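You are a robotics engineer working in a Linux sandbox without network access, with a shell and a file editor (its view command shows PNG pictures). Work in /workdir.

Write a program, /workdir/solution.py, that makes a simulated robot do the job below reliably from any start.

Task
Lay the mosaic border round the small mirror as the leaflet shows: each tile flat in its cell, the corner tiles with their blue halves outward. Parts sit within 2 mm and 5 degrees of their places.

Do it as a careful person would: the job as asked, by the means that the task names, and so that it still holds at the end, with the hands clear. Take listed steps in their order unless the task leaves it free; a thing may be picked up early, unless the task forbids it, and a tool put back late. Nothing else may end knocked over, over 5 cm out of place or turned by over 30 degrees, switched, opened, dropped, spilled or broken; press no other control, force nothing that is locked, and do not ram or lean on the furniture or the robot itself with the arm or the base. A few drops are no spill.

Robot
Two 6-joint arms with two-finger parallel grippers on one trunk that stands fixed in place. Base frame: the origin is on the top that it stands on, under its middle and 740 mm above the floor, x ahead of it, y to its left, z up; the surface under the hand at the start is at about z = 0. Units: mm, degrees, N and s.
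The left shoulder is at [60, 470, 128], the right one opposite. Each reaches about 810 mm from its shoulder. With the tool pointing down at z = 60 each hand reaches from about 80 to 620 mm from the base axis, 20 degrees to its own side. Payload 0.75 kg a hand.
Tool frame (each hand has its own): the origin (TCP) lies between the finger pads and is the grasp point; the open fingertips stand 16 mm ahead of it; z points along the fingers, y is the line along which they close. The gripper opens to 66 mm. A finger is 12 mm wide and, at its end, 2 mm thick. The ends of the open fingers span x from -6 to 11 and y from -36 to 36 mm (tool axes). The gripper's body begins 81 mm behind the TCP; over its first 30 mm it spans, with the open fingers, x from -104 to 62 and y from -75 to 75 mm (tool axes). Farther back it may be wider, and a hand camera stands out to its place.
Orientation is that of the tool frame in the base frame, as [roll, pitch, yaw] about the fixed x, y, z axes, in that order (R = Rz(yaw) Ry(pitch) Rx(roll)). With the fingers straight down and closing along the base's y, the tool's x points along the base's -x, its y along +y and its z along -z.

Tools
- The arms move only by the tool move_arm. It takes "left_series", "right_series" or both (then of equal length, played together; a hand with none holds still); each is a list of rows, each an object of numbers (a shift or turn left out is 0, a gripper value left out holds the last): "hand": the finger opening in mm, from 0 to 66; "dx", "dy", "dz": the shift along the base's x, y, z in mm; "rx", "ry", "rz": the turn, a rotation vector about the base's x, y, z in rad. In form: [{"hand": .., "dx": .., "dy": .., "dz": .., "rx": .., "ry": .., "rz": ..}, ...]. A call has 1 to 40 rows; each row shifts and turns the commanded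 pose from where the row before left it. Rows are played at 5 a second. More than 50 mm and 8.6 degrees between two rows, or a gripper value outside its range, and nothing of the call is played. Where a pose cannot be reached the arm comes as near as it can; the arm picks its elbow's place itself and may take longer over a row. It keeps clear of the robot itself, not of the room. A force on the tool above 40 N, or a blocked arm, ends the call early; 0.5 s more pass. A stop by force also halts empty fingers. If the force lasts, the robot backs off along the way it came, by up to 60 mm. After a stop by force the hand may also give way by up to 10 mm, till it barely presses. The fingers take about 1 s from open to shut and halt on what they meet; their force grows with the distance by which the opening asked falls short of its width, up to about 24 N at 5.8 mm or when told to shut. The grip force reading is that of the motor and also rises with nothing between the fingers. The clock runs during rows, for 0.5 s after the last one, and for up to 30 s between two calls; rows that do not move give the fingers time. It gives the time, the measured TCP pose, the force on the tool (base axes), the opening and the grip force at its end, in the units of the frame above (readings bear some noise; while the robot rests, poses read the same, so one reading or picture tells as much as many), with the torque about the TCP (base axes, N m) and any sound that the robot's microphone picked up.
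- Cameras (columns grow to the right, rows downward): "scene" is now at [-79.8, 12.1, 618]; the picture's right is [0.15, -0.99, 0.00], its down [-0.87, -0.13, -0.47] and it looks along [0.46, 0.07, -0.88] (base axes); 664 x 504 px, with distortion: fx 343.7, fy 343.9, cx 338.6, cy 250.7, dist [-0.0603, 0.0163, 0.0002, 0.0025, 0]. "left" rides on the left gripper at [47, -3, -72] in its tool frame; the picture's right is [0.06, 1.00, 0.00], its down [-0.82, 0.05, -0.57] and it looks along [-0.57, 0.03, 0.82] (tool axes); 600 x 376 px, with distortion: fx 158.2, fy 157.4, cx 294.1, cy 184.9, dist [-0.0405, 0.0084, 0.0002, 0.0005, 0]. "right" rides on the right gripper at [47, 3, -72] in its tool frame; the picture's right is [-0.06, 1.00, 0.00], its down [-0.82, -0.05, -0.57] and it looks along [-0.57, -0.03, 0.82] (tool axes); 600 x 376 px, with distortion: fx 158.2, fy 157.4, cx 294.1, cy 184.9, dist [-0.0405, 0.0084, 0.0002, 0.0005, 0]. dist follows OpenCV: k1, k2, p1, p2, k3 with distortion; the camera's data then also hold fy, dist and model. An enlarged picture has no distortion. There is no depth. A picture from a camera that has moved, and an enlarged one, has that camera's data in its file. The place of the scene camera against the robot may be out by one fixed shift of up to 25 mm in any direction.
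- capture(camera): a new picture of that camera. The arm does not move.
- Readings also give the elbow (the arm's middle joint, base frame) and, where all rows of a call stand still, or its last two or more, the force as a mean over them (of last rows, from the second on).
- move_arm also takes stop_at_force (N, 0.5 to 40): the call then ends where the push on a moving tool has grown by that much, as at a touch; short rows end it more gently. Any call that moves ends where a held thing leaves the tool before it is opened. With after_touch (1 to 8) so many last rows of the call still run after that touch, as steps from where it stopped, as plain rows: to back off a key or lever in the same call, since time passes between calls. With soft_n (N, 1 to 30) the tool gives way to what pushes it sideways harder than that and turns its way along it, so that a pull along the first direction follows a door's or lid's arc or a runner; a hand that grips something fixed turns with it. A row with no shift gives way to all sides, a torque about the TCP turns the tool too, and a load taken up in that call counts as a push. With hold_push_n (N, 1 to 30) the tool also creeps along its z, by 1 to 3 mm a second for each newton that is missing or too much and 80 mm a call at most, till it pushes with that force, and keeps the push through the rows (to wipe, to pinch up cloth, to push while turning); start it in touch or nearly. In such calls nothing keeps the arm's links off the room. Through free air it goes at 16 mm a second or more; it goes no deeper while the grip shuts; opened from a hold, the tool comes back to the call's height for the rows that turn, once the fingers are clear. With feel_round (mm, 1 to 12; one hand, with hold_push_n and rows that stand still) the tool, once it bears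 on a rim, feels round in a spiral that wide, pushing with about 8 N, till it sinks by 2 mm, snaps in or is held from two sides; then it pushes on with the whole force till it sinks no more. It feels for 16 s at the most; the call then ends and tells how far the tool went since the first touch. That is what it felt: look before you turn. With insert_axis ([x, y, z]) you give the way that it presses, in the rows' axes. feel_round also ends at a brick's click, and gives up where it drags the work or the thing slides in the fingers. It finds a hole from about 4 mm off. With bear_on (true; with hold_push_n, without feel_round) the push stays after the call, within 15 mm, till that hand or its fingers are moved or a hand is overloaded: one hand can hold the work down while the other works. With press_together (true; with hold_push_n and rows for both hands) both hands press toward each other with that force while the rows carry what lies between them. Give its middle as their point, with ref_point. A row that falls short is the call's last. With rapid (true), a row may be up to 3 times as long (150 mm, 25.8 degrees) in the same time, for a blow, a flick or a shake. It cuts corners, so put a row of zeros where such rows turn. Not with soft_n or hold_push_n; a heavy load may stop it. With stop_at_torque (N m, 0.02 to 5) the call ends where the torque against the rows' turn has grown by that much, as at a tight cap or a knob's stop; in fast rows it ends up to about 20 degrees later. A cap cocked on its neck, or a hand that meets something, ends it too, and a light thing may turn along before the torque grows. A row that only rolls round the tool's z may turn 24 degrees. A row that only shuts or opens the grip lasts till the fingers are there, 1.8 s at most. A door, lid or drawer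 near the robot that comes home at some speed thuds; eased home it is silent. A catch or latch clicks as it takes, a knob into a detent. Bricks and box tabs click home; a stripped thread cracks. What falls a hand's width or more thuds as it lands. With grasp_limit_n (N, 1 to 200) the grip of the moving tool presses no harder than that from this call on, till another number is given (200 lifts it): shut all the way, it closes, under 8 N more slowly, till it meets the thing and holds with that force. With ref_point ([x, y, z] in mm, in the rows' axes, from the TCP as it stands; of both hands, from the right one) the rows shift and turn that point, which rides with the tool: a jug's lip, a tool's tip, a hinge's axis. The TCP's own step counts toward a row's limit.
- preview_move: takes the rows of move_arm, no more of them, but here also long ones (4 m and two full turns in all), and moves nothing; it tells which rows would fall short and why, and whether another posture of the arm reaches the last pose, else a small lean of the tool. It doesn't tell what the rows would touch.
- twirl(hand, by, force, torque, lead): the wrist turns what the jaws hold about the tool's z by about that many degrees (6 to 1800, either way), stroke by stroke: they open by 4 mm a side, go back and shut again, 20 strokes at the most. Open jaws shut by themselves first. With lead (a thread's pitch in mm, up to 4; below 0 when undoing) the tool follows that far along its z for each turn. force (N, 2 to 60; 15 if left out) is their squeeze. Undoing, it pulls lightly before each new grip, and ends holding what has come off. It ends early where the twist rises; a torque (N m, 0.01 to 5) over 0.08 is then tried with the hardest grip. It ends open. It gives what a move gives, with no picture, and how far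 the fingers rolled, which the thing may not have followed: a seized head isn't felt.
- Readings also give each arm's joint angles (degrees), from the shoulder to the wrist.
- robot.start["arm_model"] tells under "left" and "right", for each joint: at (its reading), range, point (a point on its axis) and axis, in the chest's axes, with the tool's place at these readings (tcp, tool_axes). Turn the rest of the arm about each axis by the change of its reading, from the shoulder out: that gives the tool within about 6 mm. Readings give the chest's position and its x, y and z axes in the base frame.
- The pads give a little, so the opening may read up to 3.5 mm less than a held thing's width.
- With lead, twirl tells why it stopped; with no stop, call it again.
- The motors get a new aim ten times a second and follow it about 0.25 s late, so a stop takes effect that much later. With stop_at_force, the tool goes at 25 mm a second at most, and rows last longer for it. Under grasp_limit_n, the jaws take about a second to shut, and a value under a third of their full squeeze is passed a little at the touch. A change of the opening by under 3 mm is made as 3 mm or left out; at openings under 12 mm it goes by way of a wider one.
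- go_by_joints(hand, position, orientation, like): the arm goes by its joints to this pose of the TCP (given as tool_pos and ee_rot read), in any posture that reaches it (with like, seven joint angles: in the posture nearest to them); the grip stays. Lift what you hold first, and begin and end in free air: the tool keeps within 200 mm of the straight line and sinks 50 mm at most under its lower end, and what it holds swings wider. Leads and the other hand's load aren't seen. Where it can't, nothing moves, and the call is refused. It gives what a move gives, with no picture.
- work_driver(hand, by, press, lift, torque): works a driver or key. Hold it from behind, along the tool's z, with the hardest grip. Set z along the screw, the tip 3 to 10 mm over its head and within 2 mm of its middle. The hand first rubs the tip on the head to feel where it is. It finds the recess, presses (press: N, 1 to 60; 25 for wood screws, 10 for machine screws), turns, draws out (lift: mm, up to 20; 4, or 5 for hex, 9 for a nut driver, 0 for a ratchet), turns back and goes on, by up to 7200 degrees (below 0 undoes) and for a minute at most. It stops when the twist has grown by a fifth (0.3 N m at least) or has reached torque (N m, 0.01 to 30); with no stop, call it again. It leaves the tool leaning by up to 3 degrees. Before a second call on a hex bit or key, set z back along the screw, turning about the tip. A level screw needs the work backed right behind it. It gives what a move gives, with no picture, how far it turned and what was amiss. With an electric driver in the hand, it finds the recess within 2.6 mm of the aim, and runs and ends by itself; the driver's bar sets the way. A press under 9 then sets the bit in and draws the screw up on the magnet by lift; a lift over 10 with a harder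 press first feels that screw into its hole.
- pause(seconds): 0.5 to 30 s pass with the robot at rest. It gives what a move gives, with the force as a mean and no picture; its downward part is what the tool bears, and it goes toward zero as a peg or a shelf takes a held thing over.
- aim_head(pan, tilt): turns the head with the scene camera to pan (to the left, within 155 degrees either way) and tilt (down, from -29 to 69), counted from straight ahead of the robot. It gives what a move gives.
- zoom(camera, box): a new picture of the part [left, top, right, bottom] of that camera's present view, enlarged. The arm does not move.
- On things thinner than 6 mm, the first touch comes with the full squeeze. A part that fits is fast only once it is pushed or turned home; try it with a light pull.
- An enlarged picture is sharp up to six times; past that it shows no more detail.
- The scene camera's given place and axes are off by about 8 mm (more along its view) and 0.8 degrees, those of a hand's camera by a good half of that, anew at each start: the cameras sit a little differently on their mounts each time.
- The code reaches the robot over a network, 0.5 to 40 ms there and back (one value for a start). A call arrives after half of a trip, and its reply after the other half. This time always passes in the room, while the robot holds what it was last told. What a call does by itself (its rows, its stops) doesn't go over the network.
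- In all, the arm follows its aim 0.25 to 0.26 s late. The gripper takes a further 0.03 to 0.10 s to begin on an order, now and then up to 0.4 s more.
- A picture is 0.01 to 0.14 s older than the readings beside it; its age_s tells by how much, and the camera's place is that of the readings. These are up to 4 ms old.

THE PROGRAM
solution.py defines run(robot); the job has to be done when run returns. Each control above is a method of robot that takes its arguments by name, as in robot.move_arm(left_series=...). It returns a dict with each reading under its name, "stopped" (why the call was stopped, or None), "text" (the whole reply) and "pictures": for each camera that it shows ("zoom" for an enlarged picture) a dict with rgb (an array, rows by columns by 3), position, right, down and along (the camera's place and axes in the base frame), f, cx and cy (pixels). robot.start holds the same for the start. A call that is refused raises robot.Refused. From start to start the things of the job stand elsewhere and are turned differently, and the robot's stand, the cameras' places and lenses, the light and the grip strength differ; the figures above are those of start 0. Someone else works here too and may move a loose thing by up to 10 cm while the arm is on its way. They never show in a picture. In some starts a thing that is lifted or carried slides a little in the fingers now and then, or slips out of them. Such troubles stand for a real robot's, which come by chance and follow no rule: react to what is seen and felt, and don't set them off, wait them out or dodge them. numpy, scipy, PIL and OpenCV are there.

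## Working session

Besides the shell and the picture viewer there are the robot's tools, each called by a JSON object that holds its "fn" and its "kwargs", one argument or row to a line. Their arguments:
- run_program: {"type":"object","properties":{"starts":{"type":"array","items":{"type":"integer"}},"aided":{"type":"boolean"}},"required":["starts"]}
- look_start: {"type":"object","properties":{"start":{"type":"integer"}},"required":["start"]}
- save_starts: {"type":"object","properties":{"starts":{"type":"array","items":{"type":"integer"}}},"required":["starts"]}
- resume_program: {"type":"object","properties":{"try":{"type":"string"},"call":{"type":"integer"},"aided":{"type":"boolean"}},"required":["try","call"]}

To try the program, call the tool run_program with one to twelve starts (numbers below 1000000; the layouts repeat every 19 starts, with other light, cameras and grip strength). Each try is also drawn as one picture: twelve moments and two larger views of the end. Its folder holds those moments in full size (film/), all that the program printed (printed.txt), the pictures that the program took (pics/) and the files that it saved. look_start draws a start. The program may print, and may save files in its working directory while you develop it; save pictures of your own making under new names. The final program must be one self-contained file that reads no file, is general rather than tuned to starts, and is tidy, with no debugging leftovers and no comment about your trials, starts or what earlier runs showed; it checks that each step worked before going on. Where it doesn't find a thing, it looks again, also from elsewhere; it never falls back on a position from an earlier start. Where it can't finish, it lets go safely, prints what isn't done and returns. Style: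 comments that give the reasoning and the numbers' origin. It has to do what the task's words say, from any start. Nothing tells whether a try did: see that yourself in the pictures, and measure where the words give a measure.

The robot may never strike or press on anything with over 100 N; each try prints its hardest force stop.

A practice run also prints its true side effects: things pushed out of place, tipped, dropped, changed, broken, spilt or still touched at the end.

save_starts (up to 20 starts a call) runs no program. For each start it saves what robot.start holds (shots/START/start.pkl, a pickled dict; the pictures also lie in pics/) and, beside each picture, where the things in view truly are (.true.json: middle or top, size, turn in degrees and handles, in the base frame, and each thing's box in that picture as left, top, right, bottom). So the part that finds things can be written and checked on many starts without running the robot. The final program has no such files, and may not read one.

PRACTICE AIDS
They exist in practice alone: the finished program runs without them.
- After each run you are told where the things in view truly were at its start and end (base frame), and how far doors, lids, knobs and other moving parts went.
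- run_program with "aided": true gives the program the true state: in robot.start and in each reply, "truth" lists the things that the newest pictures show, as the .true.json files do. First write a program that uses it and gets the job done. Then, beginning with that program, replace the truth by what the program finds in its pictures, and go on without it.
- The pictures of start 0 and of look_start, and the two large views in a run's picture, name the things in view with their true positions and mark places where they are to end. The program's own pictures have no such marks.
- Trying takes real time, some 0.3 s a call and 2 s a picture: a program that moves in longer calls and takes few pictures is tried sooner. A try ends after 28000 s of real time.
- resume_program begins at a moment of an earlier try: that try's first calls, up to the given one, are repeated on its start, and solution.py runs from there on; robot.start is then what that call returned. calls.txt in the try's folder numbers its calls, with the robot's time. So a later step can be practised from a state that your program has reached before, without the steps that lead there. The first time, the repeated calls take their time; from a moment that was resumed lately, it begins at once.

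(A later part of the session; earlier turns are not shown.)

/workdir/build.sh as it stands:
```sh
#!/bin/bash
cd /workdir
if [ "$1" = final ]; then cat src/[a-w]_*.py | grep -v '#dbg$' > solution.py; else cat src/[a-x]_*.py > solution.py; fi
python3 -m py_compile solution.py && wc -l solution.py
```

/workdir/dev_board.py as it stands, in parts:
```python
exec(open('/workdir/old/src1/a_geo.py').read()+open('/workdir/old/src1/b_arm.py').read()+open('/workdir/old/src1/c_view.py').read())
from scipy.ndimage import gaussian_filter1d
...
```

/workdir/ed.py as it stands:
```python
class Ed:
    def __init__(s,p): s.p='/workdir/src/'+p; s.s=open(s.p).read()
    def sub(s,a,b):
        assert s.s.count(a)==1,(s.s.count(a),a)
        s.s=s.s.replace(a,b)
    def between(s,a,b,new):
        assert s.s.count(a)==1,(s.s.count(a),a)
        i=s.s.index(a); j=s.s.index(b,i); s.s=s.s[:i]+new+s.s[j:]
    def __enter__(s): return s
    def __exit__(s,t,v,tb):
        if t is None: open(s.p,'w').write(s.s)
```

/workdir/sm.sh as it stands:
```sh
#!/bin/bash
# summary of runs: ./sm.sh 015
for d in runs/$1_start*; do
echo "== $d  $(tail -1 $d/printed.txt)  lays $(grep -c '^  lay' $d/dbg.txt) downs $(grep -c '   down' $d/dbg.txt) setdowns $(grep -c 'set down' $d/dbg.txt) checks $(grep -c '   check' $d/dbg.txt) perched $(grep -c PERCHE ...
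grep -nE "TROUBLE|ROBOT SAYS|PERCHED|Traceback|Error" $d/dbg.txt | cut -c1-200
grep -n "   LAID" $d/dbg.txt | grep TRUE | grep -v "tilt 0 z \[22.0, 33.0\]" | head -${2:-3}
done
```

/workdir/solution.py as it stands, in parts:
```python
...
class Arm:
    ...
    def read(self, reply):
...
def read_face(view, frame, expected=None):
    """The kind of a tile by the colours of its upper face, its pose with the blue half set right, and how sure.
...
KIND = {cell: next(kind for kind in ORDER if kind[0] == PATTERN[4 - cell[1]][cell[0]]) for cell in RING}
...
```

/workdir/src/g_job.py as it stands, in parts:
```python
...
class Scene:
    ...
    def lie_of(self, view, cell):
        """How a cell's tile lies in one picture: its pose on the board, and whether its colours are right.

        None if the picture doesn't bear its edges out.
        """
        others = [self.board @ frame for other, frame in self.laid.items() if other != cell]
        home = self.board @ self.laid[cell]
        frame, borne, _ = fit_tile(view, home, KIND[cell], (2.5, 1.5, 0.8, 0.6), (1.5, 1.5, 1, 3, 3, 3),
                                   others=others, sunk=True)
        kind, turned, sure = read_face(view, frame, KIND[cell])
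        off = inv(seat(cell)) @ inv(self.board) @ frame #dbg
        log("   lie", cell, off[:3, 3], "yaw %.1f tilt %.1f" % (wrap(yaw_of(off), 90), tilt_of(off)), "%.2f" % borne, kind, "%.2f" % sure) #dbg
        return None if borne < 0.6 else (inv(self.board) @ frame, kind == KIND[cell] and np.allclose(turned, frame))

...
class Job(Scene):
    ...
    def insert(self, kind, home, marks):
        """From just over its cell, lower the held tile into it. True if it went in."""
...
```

{"fn": "run_program", "kwargs": {
  "starts": [51,41,48,38],
  "aided": true
}}

```text
start 51: the program ran to its end; ended at 917 s after 817 calls; force stops 0; side effects: none; picture: runs/022_start51/film.png
truly, at the start (base frame, mm): small mirror board middle [285.0, 58.0, 17.0], turned -90.0 degrees; two-colour corner tile middle [159.0, 306.0, 13.0], turned -23.0 degrees; two-colour corner tile middle [355.0, -163.0, 16.0], turned -91.0 degrees; two-colour corner tile middle [343.0, -97.0, 16.0], turned -111.0 degrees; two-colour corner tile middle [193.0, 389.0, 12.0], turned -94.0 degrees; teal mosaic tile middle [260.0, 232.0, 16.0], turned -66.0 degrees; yellow mosaic tile middle [411.0, 381.0, 13.0], turned 24.0 degrees; blue mosaic tile middle [393.0, -108.0, 16.0], turned 113.0 degrees; teal mosaic tile middle [371.0, -233.0, 16.0], turned 90.0 degrees; yellow mosaic tile middle [124.0, 155.0, 6.0], turned -19.0 degrees; blue mosaic tile middle [331.0, 302.0, 16.0], turned -83.0 degrees; white mosaic tile middle [345.0, 223.0, 16.0], turned -41.0 degrees; teal mosaic tile middle [204.0, -255.0, 16.0], turned 75.0 degrees; yellow mosaic tile middle [93.0, -93.0, 6.0], turned 47.0 degrees; blue mosaic tile middle [285.0, 279.0, 16.0], turned -86.0 degrees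; teal mosaic tile middle [133.0, 217.0, 6.0], turned -100.0 degrees
truly, at the end (base frame, mm): small mirror board middle [285.0, 58.0, 17.0], turned -90.0 degrees; two-colour corner tile middle [346.0, 136.0, 28.0], turned -180.0 degrees; two-colour corner tile middle [346.0, -20.0, 28.0], turned 90.0 degrees; two-colour corner tile middle [223.0, -19.0, 28.0], turned 1.0 degrees; two-colour corner tile middle [222.0, 136.0, 28.0], turned -90.0 degrees; teal mosaic tile middle [222.0, 12.0, 28.0], turned -90.0 degrees; yellow mosaic tile middle [315.0, -19.0, 28.0], turned 180.0 degrees; blue mosaic tile middle [284.0, -20.0, 28.0], turned -180.0 degrees; teal mosaic tile middle [223.0, 104.0, 28.0], turned 89.0 degrees; yellow mosaic tile middle [254.0, 135.0, 28.0], turned -180.0 degrees; blue mosaic tile middle [223.0, 43.0, 28.0], turned -180.0 degrees; white mosaic tile middle [254.0, -19.0, 28.0], turned -90.0 degrees; teal mosaic tile middle [347.0, 104.0, 28.0], turned 0.0 degrees; yellow mosaic tile middle [223.0, 73.0, 28.0], turned -180.0 degrees; blue mosaic tile middle [347.0, 73.0, 28.0], turned 0.0 degrees; teal mosaic tile middle [347.0, 12.0, 28.0], turned -90.0 degrees
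Trying again: the tile isn't where it was
Trying again: the tile isn't where it was
The border is laid.

start 41: the program ran to its end; ended at 899 s after 812 calls; force stops 0; side effects: none; picture: runs/022_start41/film.png
truly, at the start (base frame, mm): small mirror board middle [335.0, 58.0, 17.0], turned -90.0 degrees; two-colour corner tile middle [381.0, 369.0, 16.0], turned 59.0 degrees; two-colour corner tile middle [405.0, -163.0, 16.0], turned -91.0 degrees; two-colour corner tile middle [335.0, -163.0, 16.0], turned -81.0 degrees; two-colour corner tile middle [209.0, 364.0, 13.0], turned 165.0 degrees; teal mosaic tile middle [412.0, 202.0, 16.0], turned 2.0 degrees; yellow mosaic tile middle [218.0, 286.0, 16.0], turned -56.0 degrees; blue mosaic tile middle [423.0, -73.0, 16.0], turned 126.0 degrees; teal mosaic tile middle [405.0, -229.0, 16.0], turned 86.0 degrees; yellow mosaic tile middle [327.0, 224.0, 16.0], turned -35.0 degrees; blue mosaic tile middle [312.0, 359.0, 16.0], turned 108.0 degrees; white mosaic tile middle [450.0, 264.0, 16.0], turned -1.0 degrees; teal mosaic tile middle [204.0, -245.0, 11.0], turned 103.0 degrees; yellow mosaic tile middle [211.0, 67.0, 14.0], turned 161.0 degrees; blue mosaic tile middle [335.0, 279.0, 16.0], turned -86.0 degrees; yellow mosaic tile middle [210.0, -30.0, 13.0], turned 87.0 degrees
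truly, at the end (base frame, mm): small mirror board middle [335.0, 58.0, 17.0], turned -90.0 degrees; two-colour corner tile middle [273.0, -19.0, 28.0], turned 0.0 degrees; two-colour corner tile middle [397.0, 136.0, 28.0], turned 180.0 degrees; two-colour corner tile middle [397.0, -20.0, 28.0], turned 90.0 degrees; two-colour corner tile middle [273.0, 136.0, 28.0], turned -90.0 degrees; teal mosaic tile middle [272.0, 12.0, 28.0], turned 0.0 degrees; yellow mosaic tile middle [397.0, 43.0, 28.0], turned -90.0 degrees; blue mosaic tile middle [335.0, -20.0, 28.0], turned 0.0 degrees; teal mosaic tile middle [397.0, 11.0, 28.0], turned 180.0 degrees; yellow mosaic tile middle [304.0, 136.0, 28.0], turned -180.0 degrees; blue mosaic tile middle [335.0, 136.0, 28.0], turned -90.0 degrees; white mosaic tile middle [305.0, -19.0, 28.0], turned 0.0 degrees; teal mosaic tile middle [273.0, 104.0, 28.0], turned -90.0 degrees; yellow mosaic tile middle [273.0, 73.0, 28.0], turned -90.0 degrees; blue mosaic tile middle [397.0, 74.0, 28.0], turned 0.0 degrees; yellow mosaic tile middle [366.0, -19.0, 28.0], turned 0.0 degrees
The border is laid.

start 48: the program ran to its end; ended at 860 s after 749 calls; force stops 0; side effects: none; picture: runs/022_start48/film.png
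truly, at the start (base frame, mm): small mirror board middle [216.0, -14.0, 17.0], turned -172.0 degrees; two-colour corner tile middle [454.0, 339.0, 13.0], turned 153.0 degrees; two-colour corner tile middle [405.0, -213.0, 16.0], turned -91.0 degrees; two-colour corner tile middle [332.0, -181.0, 16.0], turned 5.0 degrees; two-colour corner tile middle [256.0, 330.0, 16.0], turned 120.0 degrees; teal mosaic tile middle [333.0, 214.0, 16.0], turned -79.0 degrees; yellow mosaic tile middle [333.0, 324.0, 16.0], turned 49.0 degrees; blue mosaic tile middle [386.0, -137.0, 16.0], turned 145.0 degrees; teal mosaic tile middle [434.0, -312.0, 16.0], turned 89.0 degrees; yellow mosaic tile middle [305.0, 140.0, 16.0], turned -34.0 degrees; blue mosaic tile middle [252.0, 185.0, 16.0], turned -84.0 degrees; white mosaic tile middle [405.0, 163.0, 16.0], turned 7.0 degrees; teal mosaic tile middle [314.0, -266.0, 16.0], turned -47.0 degrees; yellow mosaic tile middle [384.0, 23.0, 16.0], turned -148.0 degrees; blue mosaic tile middle [423.0, 87.0, 16.0], turned -39.0 degrees; teal mosaic tile middle [203.0, 138.0, 11.0], turned -79.0 degrees
truly, at the end (base frame, mm): small mirror board middle [216.0, -14.0, 17.0], turned -172.0 degrees; two-colour corner tile middle [131.0, 37.0, 27.0], turned -82.0 degrees; two-colour corner tile middle [301.0, -65.0, 28.0], turned 98.0 degrees; two-colour corner tile middle [149.0, -87.0, 27.0], turned 9.0 degrees; two-colour corner tile middle [283.0, 59.0, 28.0], turned -172.0 degrees; teal mosaic tile middle [253.0, 54.0, 28.0], turned 98.0 degrees; yellow mosaic tile middle [144.0, -55.0, 27.0], turned 8.0 degrees; blue mosaic tile middle [240.0, -74.0, 28.0], turned 8.0 degrees; teal mosaic tile middle [270.0, -69.0, 28.0],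 turned -82.0 degrees; yellow mosaic tile middle [209.0, -77.0, 28.0], turned 98.0 degrees; blue mosaic tile middle [192.0, 46.0, 28.0], turned -81.0 degrees; white mosaic tile middle [135.0, 5.0, 27.0], turned 98.0 degrees; teal mosaic tile middle [162.0, 40.0, 27.0], turned 8.0 degrees; yellow mosaic tile middle [222.0, 50.0, 28.0], turned 8.0 degrees; blue mosaic tile middle [292.0, -2.0, 28.0], turned 8.0 degrees; teal mosaic tile middle [180.0, -81.0, 28.0], turned 98.0 degrees
Trying again: the tile isn't where it was
Trying again: the tile isn't where it was
Trying again: the tile isn't where it was
The border is laid.

start 38: the program ran to its end; ended at 905 s after 809 calls; force stops 0; side effects: none; picture: runs/022_start38/film.png
truly, at the start (base frame, mm): small mirror board middle [290.0, 13.0, 17.0], turned -2.0 degrees; two-colour corner tile middle [210.0, 333.0, 13.0], turned -26.0 degrees; two-colour corner tile middle [405.0, -213.0, 16.0], turned -91.0 degrees; two-colour corner tile middle [447.0, -58.0, 16.0], turned -11.0 degrees; two-colour corner tile middle [388.0, 337.0, 14.0], turned 45.0 degrees; teal mosaic tile middle [422.0, 227.0, 16.0], turned -138.0 degrees; yellow mosaic tile middle [235.0, 216.0, 16.0], turned 108.0 degrees; blue mosaic tile middle [441.0, -157.0, 16.0], turned -62.0 degrees; teal mosaic tile middle [206.0, -204.0, 12.0], turned 80.0 degrees; yellow mosaic tile middle [384.0, -159.0, 16.0], turned 46.0 degrees; blue mosaic tile middle [216.0, 283.0, 16.0], turned -5.0 degrees; white mosaic tile middle [427.0, 146.0, 16.0], turned 113.0 degrees; teal mosaic tile middle [311.0, -291.0, 16.0], turned -50.0 degrees; yellow mosaic tile middle [265.0, -129.0, 16.0], turned 63.0 degrees; blue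 mosaic tile middle [335.0, 229.0, 16.0], turned -86.0 degrees; teal mosaic tile middle [335.0, 163.0, 16.0], turned -99.0 degrees
truly, at the end (base frame, mm): small mirror board middle [290.0, 13.0, 17.0], turned -2.0 degrees; two-colour corner tile middle [215.0, 78.0, 28.0], turned -92.0 degrees; two-colour corner tile middle [210.0, -47.0, 28.0], turned -2.0 degrees; two-colour corner tile middle [365.0, -51.0, 28.0], turned 88.0 degrees; two-colour corner tile middle [369.0, 73.0, 28.0], turned 178.0 degrees; teal mosaic tile middle [246.0, 76.0, 28.0], turned 178.0 degrees; yellow mosaic tile middle [211.0, -15.0, 28.0], turned 88.0 degrees; blue mosaic tile middle [303.0, -49.0, 28.0], turned 178.0 degrees; teal mosaic tile middle [241.0, -48.0, 28.0], turned 178.0 degrees; yellow mosaic tile middle [272.0, -48.0, 28.0], turned -92.0 degrees; blue mosaic tile middle [368.0, 11.0, 28.0], turned -2.0 degrees; white mosaic tile middle [366.0, -20.0, 28.0], turned 178.0 degrees; teal mosaic tile middle [334.0, -51.0, 28.0], turned -92.0 degrees; yellow mosaic tile middle [369.0, 41.0, 28.0], turned 88.0 degrees; blue mosaic tile middle [277.0, 76.0, 28.0], turned -92.0 degrees; teal mosaic tile middle [338.0, 73.0, 28.0], turned 178.0 degrees
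Trying again: the tile is of another kind
The border is laid.
```

```bash
cd /workdir && ./sm.sh 022; grep -c REJECTED runs/022*/dbg.txt; grep -B2 -A3 REJECTED runs/022_start51/dbg.txt | cut -c1-200 | head -60; grep -h -B1 REJECTED runs/022_start{41,48,38}/dbg.txt
```

```text
== runs/022_start38  The border is laid.  lays 18 downs 23 setdowns 3 checks 25 perched 0
69:TROUBLE the tile is of another kind call 110
== runs/022_start41  The border is laid.  lays 18 downs 22 setdowns 6 checks 21 perched 0
== runs/022_start48  The border is laid.  lays 18 downs 18 setdowns 2 checks 21 perched 0
118:TROUBLE the tile isn't where it was call 196
544:TROUBLE the tile isn't where it was call 657
547:TROUBLE the tile isn't where it was call 661
== runs/022_start51  The border is laid.  lays 18 downs 21 setdowns 5 checks 21 perched 0
128:ROBOT SAYS 191 None | : the arm would meet the robot's body; short by 21.0 mm and 0.0 degrees; no clear posture reaches the last pose from here; it does with the tool turned by [1.0, 14.0, 5.0] de
131:ROBOT SAYS 192 None | : the arm would meet the robot's body; short by 23.0 mm and 0.0 degrees; no clear posture reaches the last pose from here; it does with the tool turned by [1.0, 14.0, 5.0] de
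623:TROUBLE the tile isn't where it was call 745
626:TROUBLE the tile isn't where it was call 749
runs/022_start38/dbg.txt:0
runs/022_start41/dbg.txt:0
runs/022_start48/dbg.txt:0
runs/022_start51/dbg.txt:2
  plan left 8.7 False tool yaw -93 tilt 17
ROBOT SAYS 191 None | : the arm would meet the robot's body; short by 21.0 mm and 0.0 degrees; no clear posture reaches the last pose from here; it does with the tool turned by [1.0, 14.0, 5.0] degree
  REJECTED
  plan left 10.9 False tool yaw 87 tilt 17
ROBOT SAYS 192 None | : the arm would meet the robot's body; short by 23.0 mm and 0.0 degrees; no clear posture reaches the last pose from here; it does with the tool turned by [1.0, 14.0, 5.0] degree
  REJECTED
  plan left 13.6 False tool yaw -93 tilt 27
   tile corner [198.28 386.32  14.11] yaw 87.2 tilt 33.4 borne 0.89 sure 1.00 TRUE two-colour d 6 tilt 33 z [0.0, 25.0]
   again [198.74 386.28  13.4 ] yaw 87.1 tilt 33.5 borne 0.86
```

View /workdir/runs/022_start51/film.png

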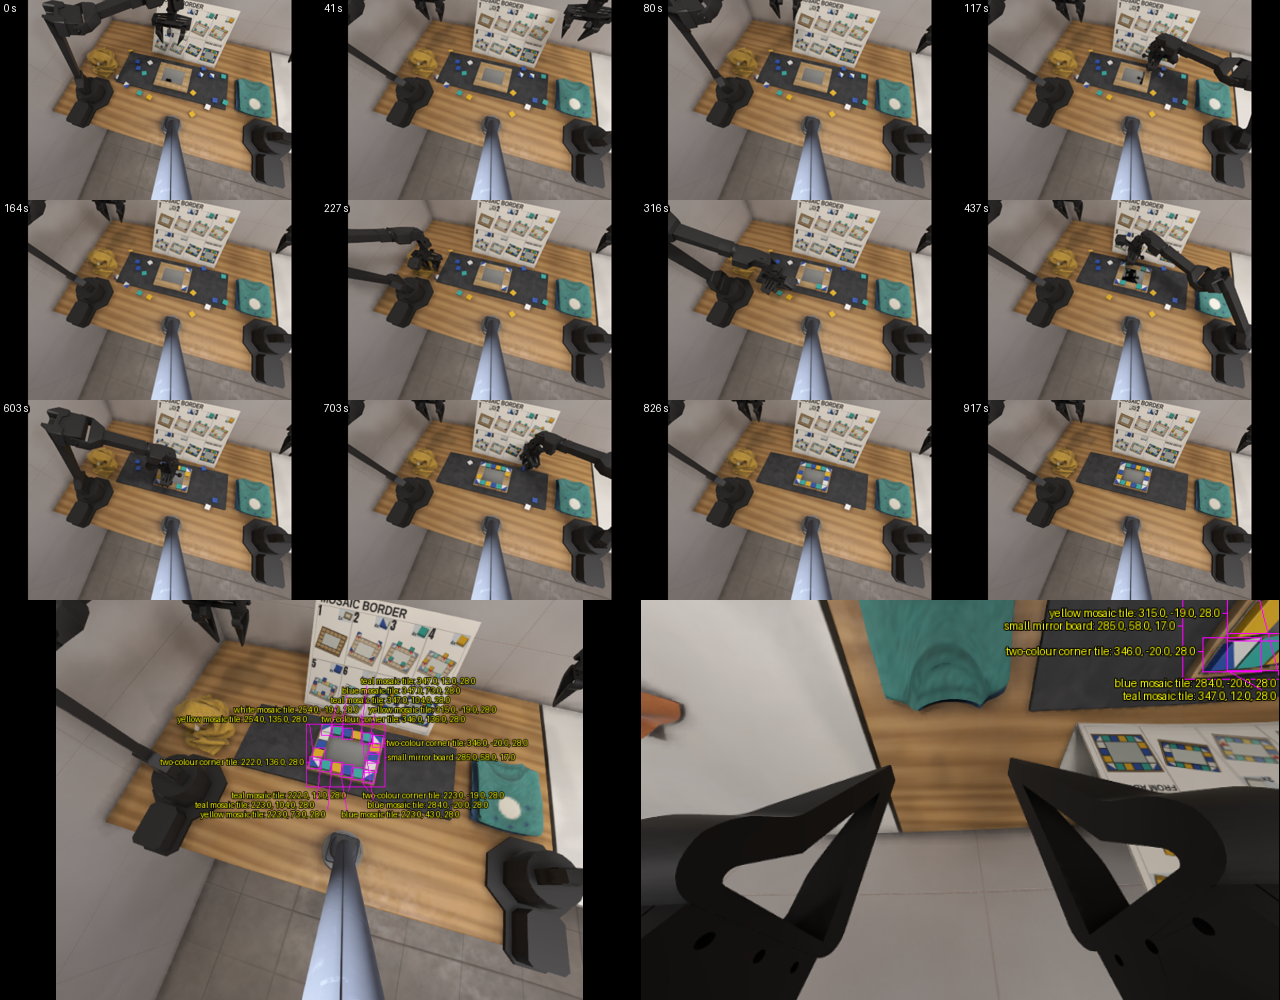

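```bash
cd /workdir && ./build.sh final && python3 - <<'E'
import ast,re
s=open('solution.py').read();t=ast.parse(s)
# unused locals / globals / methods
names=[n.id for n in ast.walk(t) if isinstance(n,ast.Name) and isinstance(n.ctx,ast.Load)]+[n.attr for n in ast.walk(t) if isinstance(n,ast.Attribute) and isinstance(n.ctx,ast.Load)]
for n in ast.walk(t):
    if isinstance(n,(ast.FunctionDef,ast.ClassDef)) and n.name not in names and not n.name.startswith('__'): print('unused def',n.name)
    if isinstance(n,ast.Attribute) and isinstance(n.ctx,ast.Store) and n.attr not in names: print('unused attr',n.attr)
    if isinstance(n,ast.FunctionDef):
        st={m.id for m in ast.walk(n) if isinstance(m,ast.Name) and isinstance(m.ctx,ast.Store)}|{a.arg for a in n.args.args}
        ld={m.id for m in ast.walk(n) if isinstance(m,ast.Name) and isinstance(m.ctx,ast.Load)}
        if st-ld-{'_','self'}: print(n.name,st-ld-{'_','self'})
for n in t.body:
    if isinstance(n,ast.Assign):
        for m in ast.walk(n.targets[0]):
            if isinstance(m,ast.Name) and m.id not in names: print('unused const',m.id)
for m in re.finditer(r'\n\n\n\n',s): print('3 blanks at',s[:m.start()].count('\n'))
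for m in re.finditer(r'\n\n\n ',s): print('2 blanks in class at',s[:m.start()].count('\n'))
for i,l in enumerate(s.split('\n')):
    if l!=l.rstrip(): print('trail',i)
E
grep -n -B2 -A3 "^# -----" solution.py | cut -c1-130; grep -n -i "trial\|start \|starts\|earlier\|measured\|run " solution.py | grep '#\|"""' | cut -c1-160
```

```text
1731 solution.py
unused def run
lie_of {'sure'}
30-
31-
32:# ---------------------------------------------------------------------------------------------------------- Geometry
33-
34-
35-def rot(vector):
--
109-
110-
111:# -------------------------------------------------------------------------------------------------------------- Arms
112-
113-# The tool pointing straight down, fingers closing along y, hand camera on the -x side.
114-DOWN = pose(turn=np.diag([-1.0, 1.0, -1.0]))
--
369-
370-
371:# ---------------------------------------------------------------------------------------------------------- Pictures
372-
373-class View:
374-    """An enlarged hand-camera picture: a plain pinhole, white-balanced, with the arm's state at that time."""
--
465-
466-
467:# ------------------------------------------------------------------------------------------------------------- Tiles
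468-
469-TILE = np.array([14.0, 14.0, 5.5])  # half sizes; a corner tile's blue half lies towards +x +y
470-CORNERS = TILE * np.array(list(product((-1, 1), repeat=3)))
--
699-
700-
701:# ------------------------------------------------------------------------------------------------------------- Board
702-
703-BOARD = np.array([99.0, 83.5])  # half sizes
704-BOARD_Z = 24.0  # the height of the ribs' top when the board lies on the mat
--
851-
852-
853:# ------------------------------------------------------------------------------------------------------- Calibration
854-
855-# How far a hand camera may sit from its given place (5 mm and half a degree, by the robot's description),
856-# and the opening from its reading (mm).
--
936-
937-
938:# --------------------------------------------------------------------------------------------------------------- Job
939-
940-# Parts of the hand camera's view (pixels): the ground below the hand, the board, the space between the fingers,
941-# the fingertips, and what lies ahead of the fingertips.
295:            # Either way the robot has made the measured pose the commanded one.
1602:            # The wrist's small steps tilt the tile little by little, and it may slide: so start afresh now and then.
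```

```bash
cd /workdir && python3 - <<'E'
import sys; sys.path.insert(0,'/workdir')
from ed import Ed
with Ed('g_job.py') as e:
    e.sub("kind, turned, sure = read_face(view, frame, KIND[cell])","kind, turned, _ = read_face(view, frame, KIND[cell])")
    e.sub('''"%.2f" % borne, kind, "%.2f" % sure) #dbg''','''"%.2f" % borne, kind, "%.2f" % _) #dbg''')
with Ed('c_view.py') as e:
    e.sub("Pictures\n\nclass View","Pictures\n\n\nclass View")
E
./build.sh final && md5sum solution.py && cp solution.py old/final_023.py
```

```text
1732 solution.py
4f8c51a4a898af4a778f5a674b0ef1d4  solution.py
```

{"fn": "run_program", "kwargs": {
  "starts": [1901,1902,1903,1904,1905,1906,1907,1908,1909,1910]
}}

```text
start 1901: the program ran to its end; ended at 966 s after 836 calls; force stops 0; side effects: none; picture: runs/023_start1901/film.png
truly, at the start (base frame, mm): small mirror board middle [285.0, 58.0, 17.0], turned -90.0 degrees; two-colour corner tile middle [170.0, 363.0, 16.0], turned -12.0 degrees; two-colour corner tile middle [355.0, -163.0, 16.0], turned -91.0 degrees; two-colour corner tile middle [285.0, -163.0, 16.0], turned -81.0 degrees; two-colour corner tile middle [281.0, 330.0, 16.0], turned 69.0 degrees; teal mosaic tile middle [385.0, 260.0, 16.0], turned 168.0 degrees; yellow mosaic tile middle [151.0, 297.0, 11.0], turned 15.0 degrees; blue mosaic tile middle [381.0, -105.0, 16.0], turned 18.0 degrees; teal mosaic tile middle [411.0, -231.0, 13.0], turned -92.0 degrees; yellow mosaic tile middle [148.0, 118.0, 11.0], turned 129.0 degrees; blue mosaic tile middle [225.0, 288.0, 16.0], turned -70.0 degrees; white mosaic tile middle [366.0, 202.0, 16.0], turned 173.0 degrees; teal mosaic tile middle [251.0, -255.0, 16.0], turned -116.0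 degrees; yellow mosaic tile middle [264.0, -107.0, 16.0], turned 50.0 degrees; blue mosaic tile middle [285.0, 279.0, 16.0], turned -86.0 degrees; teal mosaic tile middle [131.0, 203.0, 6.0], turned -93.0 degrees
truly, at the end (base frame, mm): small mirror board middle [285.0, 58.0, 17.0], turned -90.0 degrees; two-colour corner tile middle [346.0, 136.0, 28.0], turned -180.0 degrees; two-colour corner tile middle [346.0, -19.0, 28.0], turned 90.0 degrees; two-colour corner tile middle [223.0, 135.0, 28.0], turned -90.0 degrees; two-colour corner tile middle [224.0, -19.0, 28.0], turned 0.0 degrees; teal mosaic tile middle [347.0, 105.0, 28.0], turned 180.0 degrees; yellow mosaic tile middle [223.0, 74.0, 28.0], turned 0.0 degrees; blue mosaic tile middle [284.0, -19.0, 28.0], turned 90.0 degrees; teal mosaic tile middle [223.0, 12.0, 28.0], turned 89.0 degrees; yellow mosaic tile middle [348.0, 43.0, 28.0], turned 0.0 degrees; blue mosaic tile middle [347.0, 74.0, 28.0], turned 90.0 degrees; white mosaic tile middle [317.0, 136.0, 28.0], turned 90.0 degrees; teal mosaic tile middle [223.0, 104.0, 28.0], turned 180.0 degrees; yellow mosaic tile middle [315.0, -20.0, 28.0], turned 0.0 degrees; blue mosaic tile middle [223.0, 43.0, 28.0], turned -90.0 degrees; teal mosaic tile middle [346.0, 12.0, 28.0], turned -90.0 degrees
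Trying again: the tile isn't where it was
The border is laid.

start 1902: the program ran to its end; ended at 58 s after 63 calls; force stops 0; side effects: none; picture: runs/023_start1902/film.png
truly, at the start (base frame, mm): small mirror board middle [335.0, 8.0, 17.0], turned -90.0 degrees; two-colour corner tile middle [451.0, 294.0, 16.0], turned 147.0 degrees; two-colour corner tile middle [386.0, -211.0, 16.0], turned -172.0 degrees; two-colour corner tile middle [425.0, -163.0, 16.0], turned 174.0 degrees; two-colour corner tile middle [211.0, 236.0, 14.0], turned 22.0 degrees; teal mosaic tile middle [405.0, 229.0, 16.0], turned 88.0 degrees; yellow mosaic tile middle [382.0, 295.0, 16.0], turned -117.0 degrees; blue mosaic tile middle [449.0, -115.0, 16.0], turned 174.0 degrees; teal mosaic tile middle [325.0, -223.0, 16.0], turned -94.0 degrees; yellow mosaic tile middle [185.0, 167.0, 6.0], turned 86.0 degrees; blue mosaic tile middle [209.0, 331.0, 13.0], turned -114.0 degrees; white mosaic tile middle [405.0, 163.0, 16.0], turned 7.0 degrees; teal mosaic tile middle [273.0, -189.0, 16.0], turned 31.0 degrees; yellow mosaic tile middle [337.0, -135.0, 16.0], turned 179.0 degrees; blue mosaic tile middle [312.0, 187.0, 16.0], turned -76.0 degrees; teal mosaic tile middle [243.0, 162.0, 16.0], turned -67.0 degrees
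truly, at the end (base frame, mm): small mirror board middle [335.0, 8.0, 17.0], turned -90.0 degrees; two-colour corner tile middle [451.0, 294.0, 16.0], turned 147.0 degrees; two-colour corner tile middle [386.0, -211.0, 16.0], turned -172.0 degrees; two-colour corner tile middle [425.0, -163.0, 16.0], turned 174.0 degrees; two-colour corner tile middle [211.0, 236.0, 14.0], turned 22.0 degrees; teal mosaic tile middle [405.0, 229.0, 16.0], turned 88.0 degrees; yellow mosaic tile middle [382.0, 295.0, 16.0], turned -117.0 degrees; blue mosaic tile middle [449.0, -115.0, 16.0], turned 174.0 degrees; teal mosaic tile middle [325.0, -223.0, 16.0], turned -94.0 degrees; yellow mosaic tile middle [185.0, 167.0, 6.0], turned 86.0 degrees; blue mosaic tile middle [209.0, 331.0, 13.0], turned -114.0 degrees; white mosaic tile middle [405.0, 163.0, 16.0], turned 7.0 degrees; teal mosaic tile middle [273.0, -189.0, 16.0], turned 31.0 degrees; yellow mosaic tile middle [337.0, -135.0, 16.0], turned 179.0 degrees; blue mosaic tile middle [312.0, 187.0, 16.0], turned -76.0 degrees; teal mosaic tile middle [243.0, 162.0, 16.0], turned -67.0 degrees
Stopped: a place is out of reach
Tiles not laid: 4 corner, 4 teal, 4 yellow, 4 blue, 2 white

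start 1903: the program ran to its end; ended at 959 s after 868 calls; force stops 0; side effects: none; picture: runs/023_start1903/film.png
truly, at the start (base frame, mm): small mirror board middle [335.0, 58.0, 17.0], turned -90.0 degrees; two-colour corner tile middle [381.0, 369.0, 16.0], turned 59.0 degrees; two-colour corner tile middle [405.0, -163.0, 16.0], turned -91.0 degrees; two-colour corner tile middle [335.0, -163.0, 16.0], turned -81.0 degrees; two-colour corner tile middle [209.0, 364.0, 13.0], turned 165.0 degrees; teal mosaic tile middle [412.0, 202.0, 16.0], turned 2.0 degrees; yellow mosaic tile middle [218.0, 286.0, 16.0], turned -56.0 degrees; blue mosaic tile middle [423.0, -73.0, 16.0], turned 126.0 degrees; teal mosaic tile middle [405.0, -229.0, 16.0], turned 86.0 degrees; yellow mosaic tile middle [327.0, 224.0, 16.0], turned -35.0 degrees; blue mosaic tile middle [312.0, 359.0, 16.0], turned 108.0 degrees; white mosaic tile middle [450.0, 264.0, 16.0], turned -1.0 degrees; teal mosaic tile middle [204.0, -245.0, 11.0], turned 103.0 degrees; yellow mosaic tile middle [211.0, 67.0, 14.0], turned 161.0 degrees; blue mosaic tile middle [335.0, 279.0, 16.0], turned -86.0 degrees; yellow mosaic tile middle [210.0, -30.0, 13.0], turned 87.0 degrees
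truly, at the end (base frame, mm): small mirror board middle [335.0, 58.0, 17.0], turned -90.0 degrees; two-colour corner tile middle [273.0, -20.0, 28.0], turned 0.0 degrees; two-colour corner tile middle [397.0, 136.0, 28.0], turned -180.0 degrees; two-colour corner tile middle [397.0, -20.0, 28.0], turned 90.0 degrees; two-colour corner tile middle [273.0, 136.0, 28.0], turned -90.0 degrees; teal mosaic tile middle [273.0, 12.0, 28.0], turned 0.0 degrees; yellow mosaic tile middle [397.0, 42.0, 28.0], turned -90.0 degrees; blue mosaic tile middle [335.0, -19.0, 28.0], turned -179.0 degrees; teal mosaic tile middle [398.0, 11.0, 28.0], turned 180.0 degrees; yellow mosaic tile middle [304.0, 136.0, 28.0], turned 180.0 degrees; blue mosaic tile middle [335.0, 136.0, 28.0], turned -90.0 degrees; white mosaic tile middle [305.0, -19.0, 28.0], turned 0.0 degrees; teal mosaic tile middle [273.0, 104.0, 28.0], turned -89.0 degrees; yellow mosaic tile middle [273.0, 73.0, 28.0], turned -90.0 degrees; blue mosaic tile middle [397.0, 74.0, 28.0], turned 0.0 degrees; yellow mosaic tile middle [365.0, -20.0, 28.0], turned 0.0 degrees
The border is laid.

start 1904: the program ran to its end; ended at 1064 s after 922 calls; force stops 0; side effects: none; picture: runs/023_start1904/film.png
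truly, at the start (base frame, mm): small mirror board middle [335.0, 8.0, 17.0], turned -90.0 degrees; two-colour corner tile middle [446.0, 302.0, 16.0], turned 64.0 degrees; two-colour corner tile middle [352.0, -210.0, 16.0], turned -138.0 degrees; two-colour corner tile middle [447.0, -98.0, 16.0], turned -86.0 degrees; two-colour corner tile middle [262.0, 338.0, 13.0], turned -108.0 degrees; teal mosaic tile middle [436.0, 221.0, 16.0], turned 140.0 degrees; yellow mosaic tile middle [364.0, 308.0, 16.0], turned -152.0 degrees; blue mosaic tile middle [449.0, -215.0, 16.0], turned 96.0 degrees; teal mosaic tile middle [367.0, -294.0, 16.0], turned -99.0 degrees; yellow mosaic tile middle [216.0, 135.0, 16.0], turned -103.0 degrees; blue mosaic tile middle [264.0, 271.0, 16.0], turned 108.0 degrees; white mosaic tile middle [405.0, 163.0, 16.0], turned 7.0 degrees; teal mosaic tile middle [210.0, -207.0, 14.0], turned -40.0 degrees; yellow mosaic tile middle [360.0, -135.0, 16.0], turned 7.0 degrees; blue mosaic tile middle [335.0, 229.0, 16.0], turned -86.0 degrees; teal mosaic tile middle [346.0, 177.0, 16.0], turned -46.0 degrees
truly, at the end (base frame, mm): small mirror board middle [335.0, 8.0, 17.0], turned -90.0 degrees; two-colour corner tile middle [396.0, -70.0, 28.0], turned 90.0 degrees; two-colour corner tile middle [272.0, -70.0, 28.0], turned 0.0 degrees; two-colour corner tile middle [396.0, 86.0, 28.0], turned 180.0 degrees; teal mosaic tile middle [273.0, 55.0, 28.0], turned 179.0 degrees; yellow mosaic tile middle [304.0, 86.0, 28.0], turned -90.0 degrees; blue mosaic tile middle [273.0, -8.0, 28.0], turned -180.0 degrees; teal mosaic tile middle [397.0, 54.0, 28.0], turned 90.0 degrees; yellow mosaic tile middle [273.0, 23.0, 28.0], turned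 -180.0 degrees; blue mosaic tile middle [335.0, 86.0, 28.0], turned 0.0 degrees; white mosaic tile middle [365.0, 86.0, 28.0], turned -180.0 degrees; teal mosaic tile middle [396.0, -39.0, 28.0], turned 0.0 degrees; yellow mosaic tile middle [365.0, -69.0, 28.0], turned 90.0 degrees; blue mosaic tile middle [397.0, 23.0, 28.0], turned -179.0 degrees; teal mosaic tile middle [272.0, -38.0, 28.0], turned -180.0 degrees; yellow mosaic tile middle [397.0, -7.0, 28.0], turned -90.0 degrees
Trying again: the tile isn't where it was
Trying again: the tile isn't where it was
Trying again: the tile isn't where it was
Trying again: the tile isn't where it was
The border is laid.

start 1905: the program ran to its end; ended at 948 s after 858 calls; force stops 0; side effects: none; picture: runs/023_start1905/film.png
truly, at the start (base frame, mm): small mirror board middle [335.0, 8.0, 17.0], turned -90.0 degrees; two-colour corner tile middle [387.0, 322.0, 16.0], turned -93.0 degrees; two-colour corner tile middle [405.0, -213.0, 16.0], turned -91.0 degrees; two-colour corner tile middle [335.0, -213.0, 16.0], turned -81.0 degrees; two-colour corner tile middle [298.0, 290.0, 16.0], turned -104.0 degrees; teal mosaic tile middle [417.0, 213.0, 16.0], turned -139.0 degrees; yellow mosaic tile middle [219.0, 343.0, 12.0], turned -58.0 degrees; blue mosaic tile middle [408.0, -165.0, 16.0], turned -176.0 degrees; teal mosaic tile middle [466.0, -267.0, 12.0], turned -138.0 degrees; yellow mosaic tile middle [216.0, -7.0, 16.0], turned 14.0 degrees; blue mosaic tile middle [265.0, 229.0, 16.0], turned -87.0 degrees; white mosaic tile middle [405.0, 163.0, 16.0], turned 7.0 degrees; teal mosaic tile middle [393.0, -282.0, 16.0], turned 91.0 degrees; yellow mosaic tile middle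 [143.0, -13.0, 6.0], turned 121.0 degrees; blue mosaic tile middle [335.0, 229.0, 16.0], turned -86.0 degrees; teal mosaic tile middle [219.0, 173.0, 16.0], turned -125.0 degrees
truly, at the end (base frame, mm): small mirror board middle [335.0, 8.0, 17.0], turned -90.0 degrees; two-colour corner tile middle [272.0, 86.0, 28.0], turned -90.0 degrees; two-colour corner tile middle [273.0, -69.0, 28.0], turned 0.0 degrees; two-colour corner tile middle [396.0, -70.0, 28.0], turned 90.0 degrees; two-colour corner tile middle [397.0, 86.0, 28.0], turned -179.0 degrees; teal mosaic tile middle [397.0, 54.0, 28.0], turned 90.0 degrees; yellow mosaic tile middle [303.0, 85.0, 28.0], turned 90.0 degrees; blue mosaic tile middle [273.0, -8.0, 28.0], turned 0.0 degrees; teal mosaic tile middle [273.0, -39.0, 28.0], turned 0.0 degrees; yellow mosaic tile middle [273.0, 23.0, 28.0], turned 90.0 degrees; blue mosaic tile middle [334.0, 86.0, 28.0], turned 0.0 degrees; white mosaic tile middle [366.0, 86.0, 28.0], turned -180.0 degrees; teal mosaic tile middle [397.0, -39.0, 28.0], turned -90.0 degrees; yellow mosaic tile middle [397.0, -8.0, 28.0], turned 90.0 degrees; blue mosaic tile middle [397.0, 23.0, 28.0], turned -89.0 degrees; teal mosaic tile middle [273.0, 54.0, 28.0], turned 90.0 degrees
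Trying again: the tile isn't where it was
Trying again: the tile isn't where it was
The border is laid.

start 1906: the program ran to its end; ended at 1070 s after 926 calls; force stops 0; side effects: none; picture: runs/023_start1906/film.png
truly, at the start (base frame, mm): small mirror board middle [292.0, -7.0, 17.0], turned 176.0 degrees; two-colour corner tile middle [343.0, 324.0, 16.0], turned -52.0 degrees; two-colour corner tile middle [451.0, -154.0, 16.0], turned -90.0 degrees; two-colour corner tile middle [335.0, -213.0, 16.0], turned -81.0 degrees; two-colour corner tile middle [263.0, 265.0, 16.0], turned -136.0 degrees; teal mosaic tile middle [405.0, 229.0, 16.0], turned 88.0 degrees; yellow mosaic tile middle [225.0, 327.0, 16.0], turned 167.0 degrees; blue mosaic tile middle [405.0, -147.0, 16.0], turned 172.0 degrees; teal mosaic tile middle [446.0, -274.0, 16.0], turned 107.0 degrees; yellow mosaic tile middle [262.0, 145.0, 16.0], turned 42.0 degrees; blue mosaic tile middle [453.0, 341.0, 12.0], turned 100.0 degrees; white mosaic tile middle [418.0, 159.0, 16.0], turned 23.0 degrees; teal mosaic tile middle [216.0, -177.0, 16.0], turned 54.0 degrees; yellow mosaic tile middle [204.0, 124.0, 12.0], turned 128.0 degrees; blue mosaic tile middle [355.0, 232.0, 16.0], turned 31.0 degrees; teal mosaic tile middle [335.0, 163.0, 16.0], turned -99.0 degrees
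truly, at the end (base frame, mm): small mirror board middle [292.0, -7.0, 17.0], turned 176.0 degrees; two-colour corner tile middle [373.0, 50.0, 28.0], turned 176.0 degrees; two-colour corner tile middle [365.0, -74.0, 28.0], turned 86.0 degrees; two-colour corner tile middle [218.0, 59.0, 28.0], turned -94.0 degrees; two-colour corner tile middle [210.0, -64.0, 28.0], turned -3.0 degrees; teal mosaic tile middle [249.0, 58.0, 28.0], turned 176.0 degrees; yellow mosaic tile middle [311.0, 54.0, 28.0], turned 177.0 degrees; blue mosaic tile middle [303.0, -70.0, 28.0], turned 86.0 degrees; teal mosaic tile middle [334.0, -72.0, 28.0], turned -3.0 degrees; yellow mosaic tile middle [212.0, -33.0, 28.0], turned -94.0 degrees; blue mosaic tile middle [214.0, -2.0, 28.0], turned 86.0 degrees; white mosaic tile middle [216.0, 29.0, 28.0], turned -93.0 degrees; teal mosaic tile middle [242.0, -65.0, 28.0], turned 86.0 degrees; yellow mosaic tile middle [371.0, 19.0, 28.0], turned 176.0 degrees; blue mosaic tile middle [281.0, 56.0, 28.0], turned -4.0 degrees; teal mosaic tile middle [342.0, 52.0, 28.0], turned 86.0 degrees
Trying again: the tile isn't where it was
Trying again: the tile isn't where it was
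The border is laid.

start 1907: the program ran to its end; ended at 958 s after 849 calls; force stops 0; side effects: none; picture: runs/023_start1907/film.png
truly, at the start (base frame, mm): small mirror board middle [335.0, 8.0, 17.0], turned -90.0 degrees; two-colour corner tile middle [412.0, 317.0, 16.0], turned -75.0 degrees; two-colour corner tile middle [412.0, -120.0, 16.0], turned -84.0 degrees; two-colour corner tile middle [335.0, -213.0, 16.0], turned -81.0 degrees; two-colour corner tile middle [472.0, 333.0, 6.0], turned -162.0 degrees; teal mosaic tile middle [405.0, 229.0, 16.0], turned 88.0 degrees; yellow mosaic tile middle [232.0, 277.0, 16.0], turned 79.0 degrees; blue mosaic tile middle [446.0, -164.0, 16.0], turned 173.0 degrees; teal mosaic tile middle [391.0, -282.0, 16.0], turned -12.0 degrees; blue mosaic tile middle [231.0, 207.0, 16.0], turned 56.0 degrees; white mosaic tile middle [405.0, 163.0, 16.0], turned 7.0 degrees; teal mosaic tile middle [465.0, -299.0, 12.0], turned 147.0 degrees; yellow mosaic tile middle [221.0, -110.0, 16.0], turned 72.0 degrees; blue mosaic tile middle [331.0, 218.0, 16.0], turned -156.0 degrees; teal mosaic tile middle [200.0, 27.0, 10.0], turned -172.0 degrees; yellow mosaic tile middle [339.0, -140.0, 16.0], turned -42.0 degrees
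truly, at the end (base frame, mm): small mirror board middle [335.0, 8.0, 17.0], turned -90.0 degrees; two-colour corner tile middle [397.0, 85.0, 28.0], turned -180.0 degrees; two-colour corner tile middle [272.0, -70.0, 28.0], turned 0.0 degrees; two-colour corner tile middle [397.0, -70.0, 28.0], turned 90.0 degrees; two-colour corner tile middle [273.0, 86.0, 28.0], turned -90.0 degrees; teal mosaic tile middle [397.0, 55.0, 28.0], turned 90.0 degrees; yellow mosaic tile middle [304.0, 86.0, 28.0], turned -90.0 degrees; blue mosaic tile middle [335.0, 86.0, 28.0], turned -180.0 degrees; teal mosaic tile middle [397.0, -38.0, 28.0], turned 90.0 degrees; yellow mosaic tile middle [397.0, -7.0, 28.0], turned -180.0 degrees; blue mosaic tile middle [396.0, 24.0, 28.0], turned 180.0 degrees; white mosaic tile middle [366.0, 86.0, 28.0], turned -90.0 degrees; teal mosaic tile middle [273.0, 55.0, 28.0], turned 0.0 degrees; yellow mosaic tile middle [273.0, 23.0, 28.0], turned 0.0 degrees; blue mosaic tile middle [273.0, -8.0, 28.0], turned -90.0 degrees; teal mosaic tile middle [272.0, -38.0, 28.0], turned 90.0 degrees
Trying again: the tile is of another kind
The border is laid.

start 1908: the program ran to its end; ended at 924 s after 813 calls; force stops 0; side effects: none; picture: runs/023_start1908/film.png
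truly, at the start (base frame, mm): small mirror board middle [261.0, -5.0, 17.0], turned -179.0 degrees; two-colour corner tile middle [223.0, 287.0, 16.0], turned -90.0 degrees; two-colour corner tile middle [405.0, -213.0, 16.0], turned -91.0 degrees; two-colour corner tile middle [418.0, -49.0, 16.0], turned 123.0 degrees; two-colour corner tile middle [434.0, 319.0, 16.0], turned 113.0 degrees; teal mosaic tile middle [432.0, 228.0, 16.0], turned -15.0 degrees; yellow mosaic tile middle [285.0, 283.0, 16.0], turned 113.0 degrees; blue mosaic tile middle [324.0, -215.0, 16.0], turned 66.0 degrees; teal mosaic tile middle [276.0, -203.0, 16.0], turned -97.0 degrees; yellow mosaic tile middle [228.0, 126.0, 16.0], turned -85.0 degrees; blue mosaic tile middle [227.0, 229.0, 16.0], turned 114.0 degrees; white mosaic tile middle [429.0, 156.0, 16.0], turned -177.0 degrees; teal mosaic tile middle [206.0, -180.0, 11.0], turned -180.0 degrees; yellow mosaic tile middle [280.0, -139.0, 16.0], turned 75.0 degrees; blue mosaic tile middle [362.0, 211.0, 16.0], turned -169.0 degrees; teal mosaic tile middle [358.0, 135.0, 16.0], turned 61.0 degrees
truly, at the end (base frame, mm): small mirror board middle [261.0, -5.0, 17.0], turned -179.0 degrees; two-colour corner tile middle [185.0, -69.0, 28.0], turned 1.0 degrees; two-colour corner tile middle [340.0, -66.0, 28.0], turned 91.0 degrees; two-colour corner tile middle [182.0, 56.0, 28.0], turned -89.0 degrees; two-colour corner tile middle [337.0, 59.0, 28.0], turned -179.0 degrees; teal mosaic tile middle [213.0, 56.0, 28.0], turned -89.0 degrees; yellow mosaic tile middle [338.0, 27.0, 28.0], turned -89.0 degrees; blue mosaic tile middle [277.0, -67.0, 28.0], turned -89.0 degrees; teal mosaic tile middle [309.0, -66.0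, 28.0], turned 1.0 degrees; yellow mosaic tile middle [184.0, -37.0, 28.0], turned 1.0 degrees; blue mosaic tile middle [183.0, -6.0, 28.0], turned 91.0 degrees; white mosaic tile middle [339.0, -35.0, 28.0], turned 2.0 degrees; teal mosaic tile middle [216.0, -69.0, 28.0], turned 1.0 degrees; yellow mosaic tile middle [248.0, -68.0, 28.0], turned 91.0 degrees; blue mosaic tile middle [338.0, -3.0, 28.0], turned 91.0 degrees; teal mosaic tile middle [305.0, 58.0, 28.0], turned 1.0 degrees
The border is laid.

start 1909: the program ran to its end; ended at 917 s after 791 calls; force stops 0; side effects: none; picture: runs/023_start1909/film.png
truly, at the start (base frame, mm): small mirror board middle [301.0, 4.0, 17.0], turned 2.0 degrees; two-colour corner tile middle [438.0, 339.0, 13.0], turned -67.0 degrees; two-colour corner tile middle [402.0, -125.0, 16.0], turned 62.0 degrees; two-colour corner tile middle [335.0, -213.0, 16.0], turned -81.0 degrees; two-colour corner tile middle [466.0, 261.0, 11.0], turned -164.0 degrees; teal mosaic tile middle [413.0, 230.0, 16.0], turned -99.0 degrees; yellow mosaic tile middle [240.0, 218.0, 16.0], turned -102.0 degrees; blue mosaic tile middle [445.0, -32.0, 16.0], turned 31.0 degrees; teal mosaic tile middle [198.0, -211.0, 11.0], turned 32.0 degrees; yellow mosaic tile middle [264.0, 143.0, 16.0], turned -109.0 degrees; blue mosaic tile middle [264.0, 298.0, 16.0], turned 101.0 degrees; white mosaic tile middle [399.0, 181.0, 16.0], turned 38.0 degrees; teal mosaic tile middle [285.0, -299.0, 16.0], turned 74.0 degrees; yellow mosaic tile middle [165.0, -25.0, 6.0], turned -6.0 degrees; blue mosaic tile middle [400.0, 126.0, 16.0], turned -17.0 degrees; teal mosaic tile middle [318.0, 137.0, 16.0], turned -9.0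 degrees
truly, at the end (base frame, mm): small mirror board middle [301.0, 4.0, 17.0], turned 2.0 degrees; two-colour corner tile middle [221.0, 63.0, 28.0], turned -88.0 degrees; two-colour corner tile middle [225.0, -61.0, 28.0], turned 2.0 degrees; two-colour corner tile middle [380.0, -56.0, 28.0], turned 91.0 degrees; two-colour corner tile middle [376.0, 68.0, 28.0], turned -178.0 degrees; teal mosaic tile middle [253.0, 64.0, 28.0], turned -178.0 degrees; yellow mosaic tile middle [314.0, 67.0, 28.0], turned -88.0 degrees; blue mosaic tile middle [318.0, -58.0, 28.0], turned 2.0 degrees; teal mosaic tile middle [349.0, -56.0, 28.0], turned 2.0 degrees; yellow mosaic tile middle [377.0, 38.0, 28.0], turned 92.0 degrees; blue mosaic tile middle [378.0, 6.0, 28.0], turned -88.0 degrees; white mosaic tile middle [222.0, 33.0, 28.0], turned -88.0 degrees; teal mosaic tile middle [257.0, -60.0, 28.0], turned -178.0 degrees; yellow mosaic tile middle [288.0, -59.0, 28.0], turned -178.0 degrees; blue mosaic tile middle [284.0, 66.0, 28.0], turned -88.0 degrees; teal mosaic tile middle [345.0, 68.0, 28.0], turned 92.0 degrees
The border is laid.

start 1910: the program ran to its end; ended at 992 s after 858 calls; force stops 0; side effects: none; picture: runs/023_start1910/film.png
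truly, at the start (base frame, mm): small mirror board middle [216.0, -14.0, 17.0], turned -172.0 degrees; two-colour corner tile middle [454.0, 339.0, 13.0], turned 153.0 degrees; two-colour corner tile middle [405.0, -213.0, 16.0], turned -91.0 degrees; two-colour corner tile middle [332.0, -181.0, 16.0], turned 5.0 degrees; two-colour corner tile middle [256.0, 330.0, 16.0], turned 121.0 degrees; teal mosaic tile middle [333.0, 214.0, 16.0], turned -79.0 degrees; yellow mosaic tile middle [333.0, 324.0, 16.0], turned 49.0 degrees; blue mosaic tile middle [386.0, -137.0, 16.0], turned 145.0 degrees; teal mosaic tile middle [434.0, -312.0, 16.0], turned 89.0 degrees; yellow mosaic tile middle [305.0, 140.0, 16.0], turned -33.0 degrees; blue mosaic tile middle [252.0, 185.0, 16.0], turned -84.0 degrees; white mosaic tile middle [405.0, 163.0, 16.0], turned 7.0 degrees; teal mosaic tile middle [314.0, -266.0, 16.0], turned -47.0 degrees; yellow mosaic tile middle [384.0, 23.0, 16.0], turned -148.0 degrees; blue mosaic tile middle [423.0, 87.0, 16.0], turned -39.0 degrees; teal mosaic tile middle [203.0, 139.0, 11.0], turned -79.0 degrees
truly, at the end (base frame, mm): small mirror board middle [216.0, -14.0, 17.0], turned -172.0 degrees; two-colour corner tile middle [131.0, 36.0, 27.0], turned -82.0 degrees; two-colour corner tile middle [149.0, -87.0, 27.0], turned 8.0 degrees; two-colour corner tile middle [301.0, -64.0, 28.0], turned 98.0 degrees; two-colour corner tile middle [283.0, 59.0, 28.0], turned -172.0 degrees; teal mosaic tile middle [252.0, 54.0, 28.0], turned -172.0 degrees; yellow mosaic tile middle [210.0, -78.0, 28.0], turned -81.0 degrees; blue mosaic tile middle [241.0, -73.0, 28.0], turned 9.0 degrees; teal mosaic tile middle [270.0, -69.0, 28.0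], turned -82.0 degrees; yellow mosaic tile middle [144.0, -56.0, 27.0], turned -172.0 degrees; blue mosaic tile middle [293.0, -2.0, 28.0], turned 8.0 degrees; white mosaic tile middle [135.0, 6.0, 27.0], turned 98.0 degrees; teal mosaic tile middle [162.0, 40.0, 27.0], turned -172.0 degrees; yellow mosaic tile middle [222.0, 50.0, 28.0], turned 8.0 degrees; blue mosaic tile middle [192.0, 46.0, 28.0], turned -82.0 degrees; teal mosaic tile middle [180.0, -82.0, 28.0], turned 98.0 degrees
Trying again: the tile is of another kind
Trying again: a place is out of reach
Trying again: the tile isn't where it was
Trying again: the tile isn't where it was
The border is laid.
```

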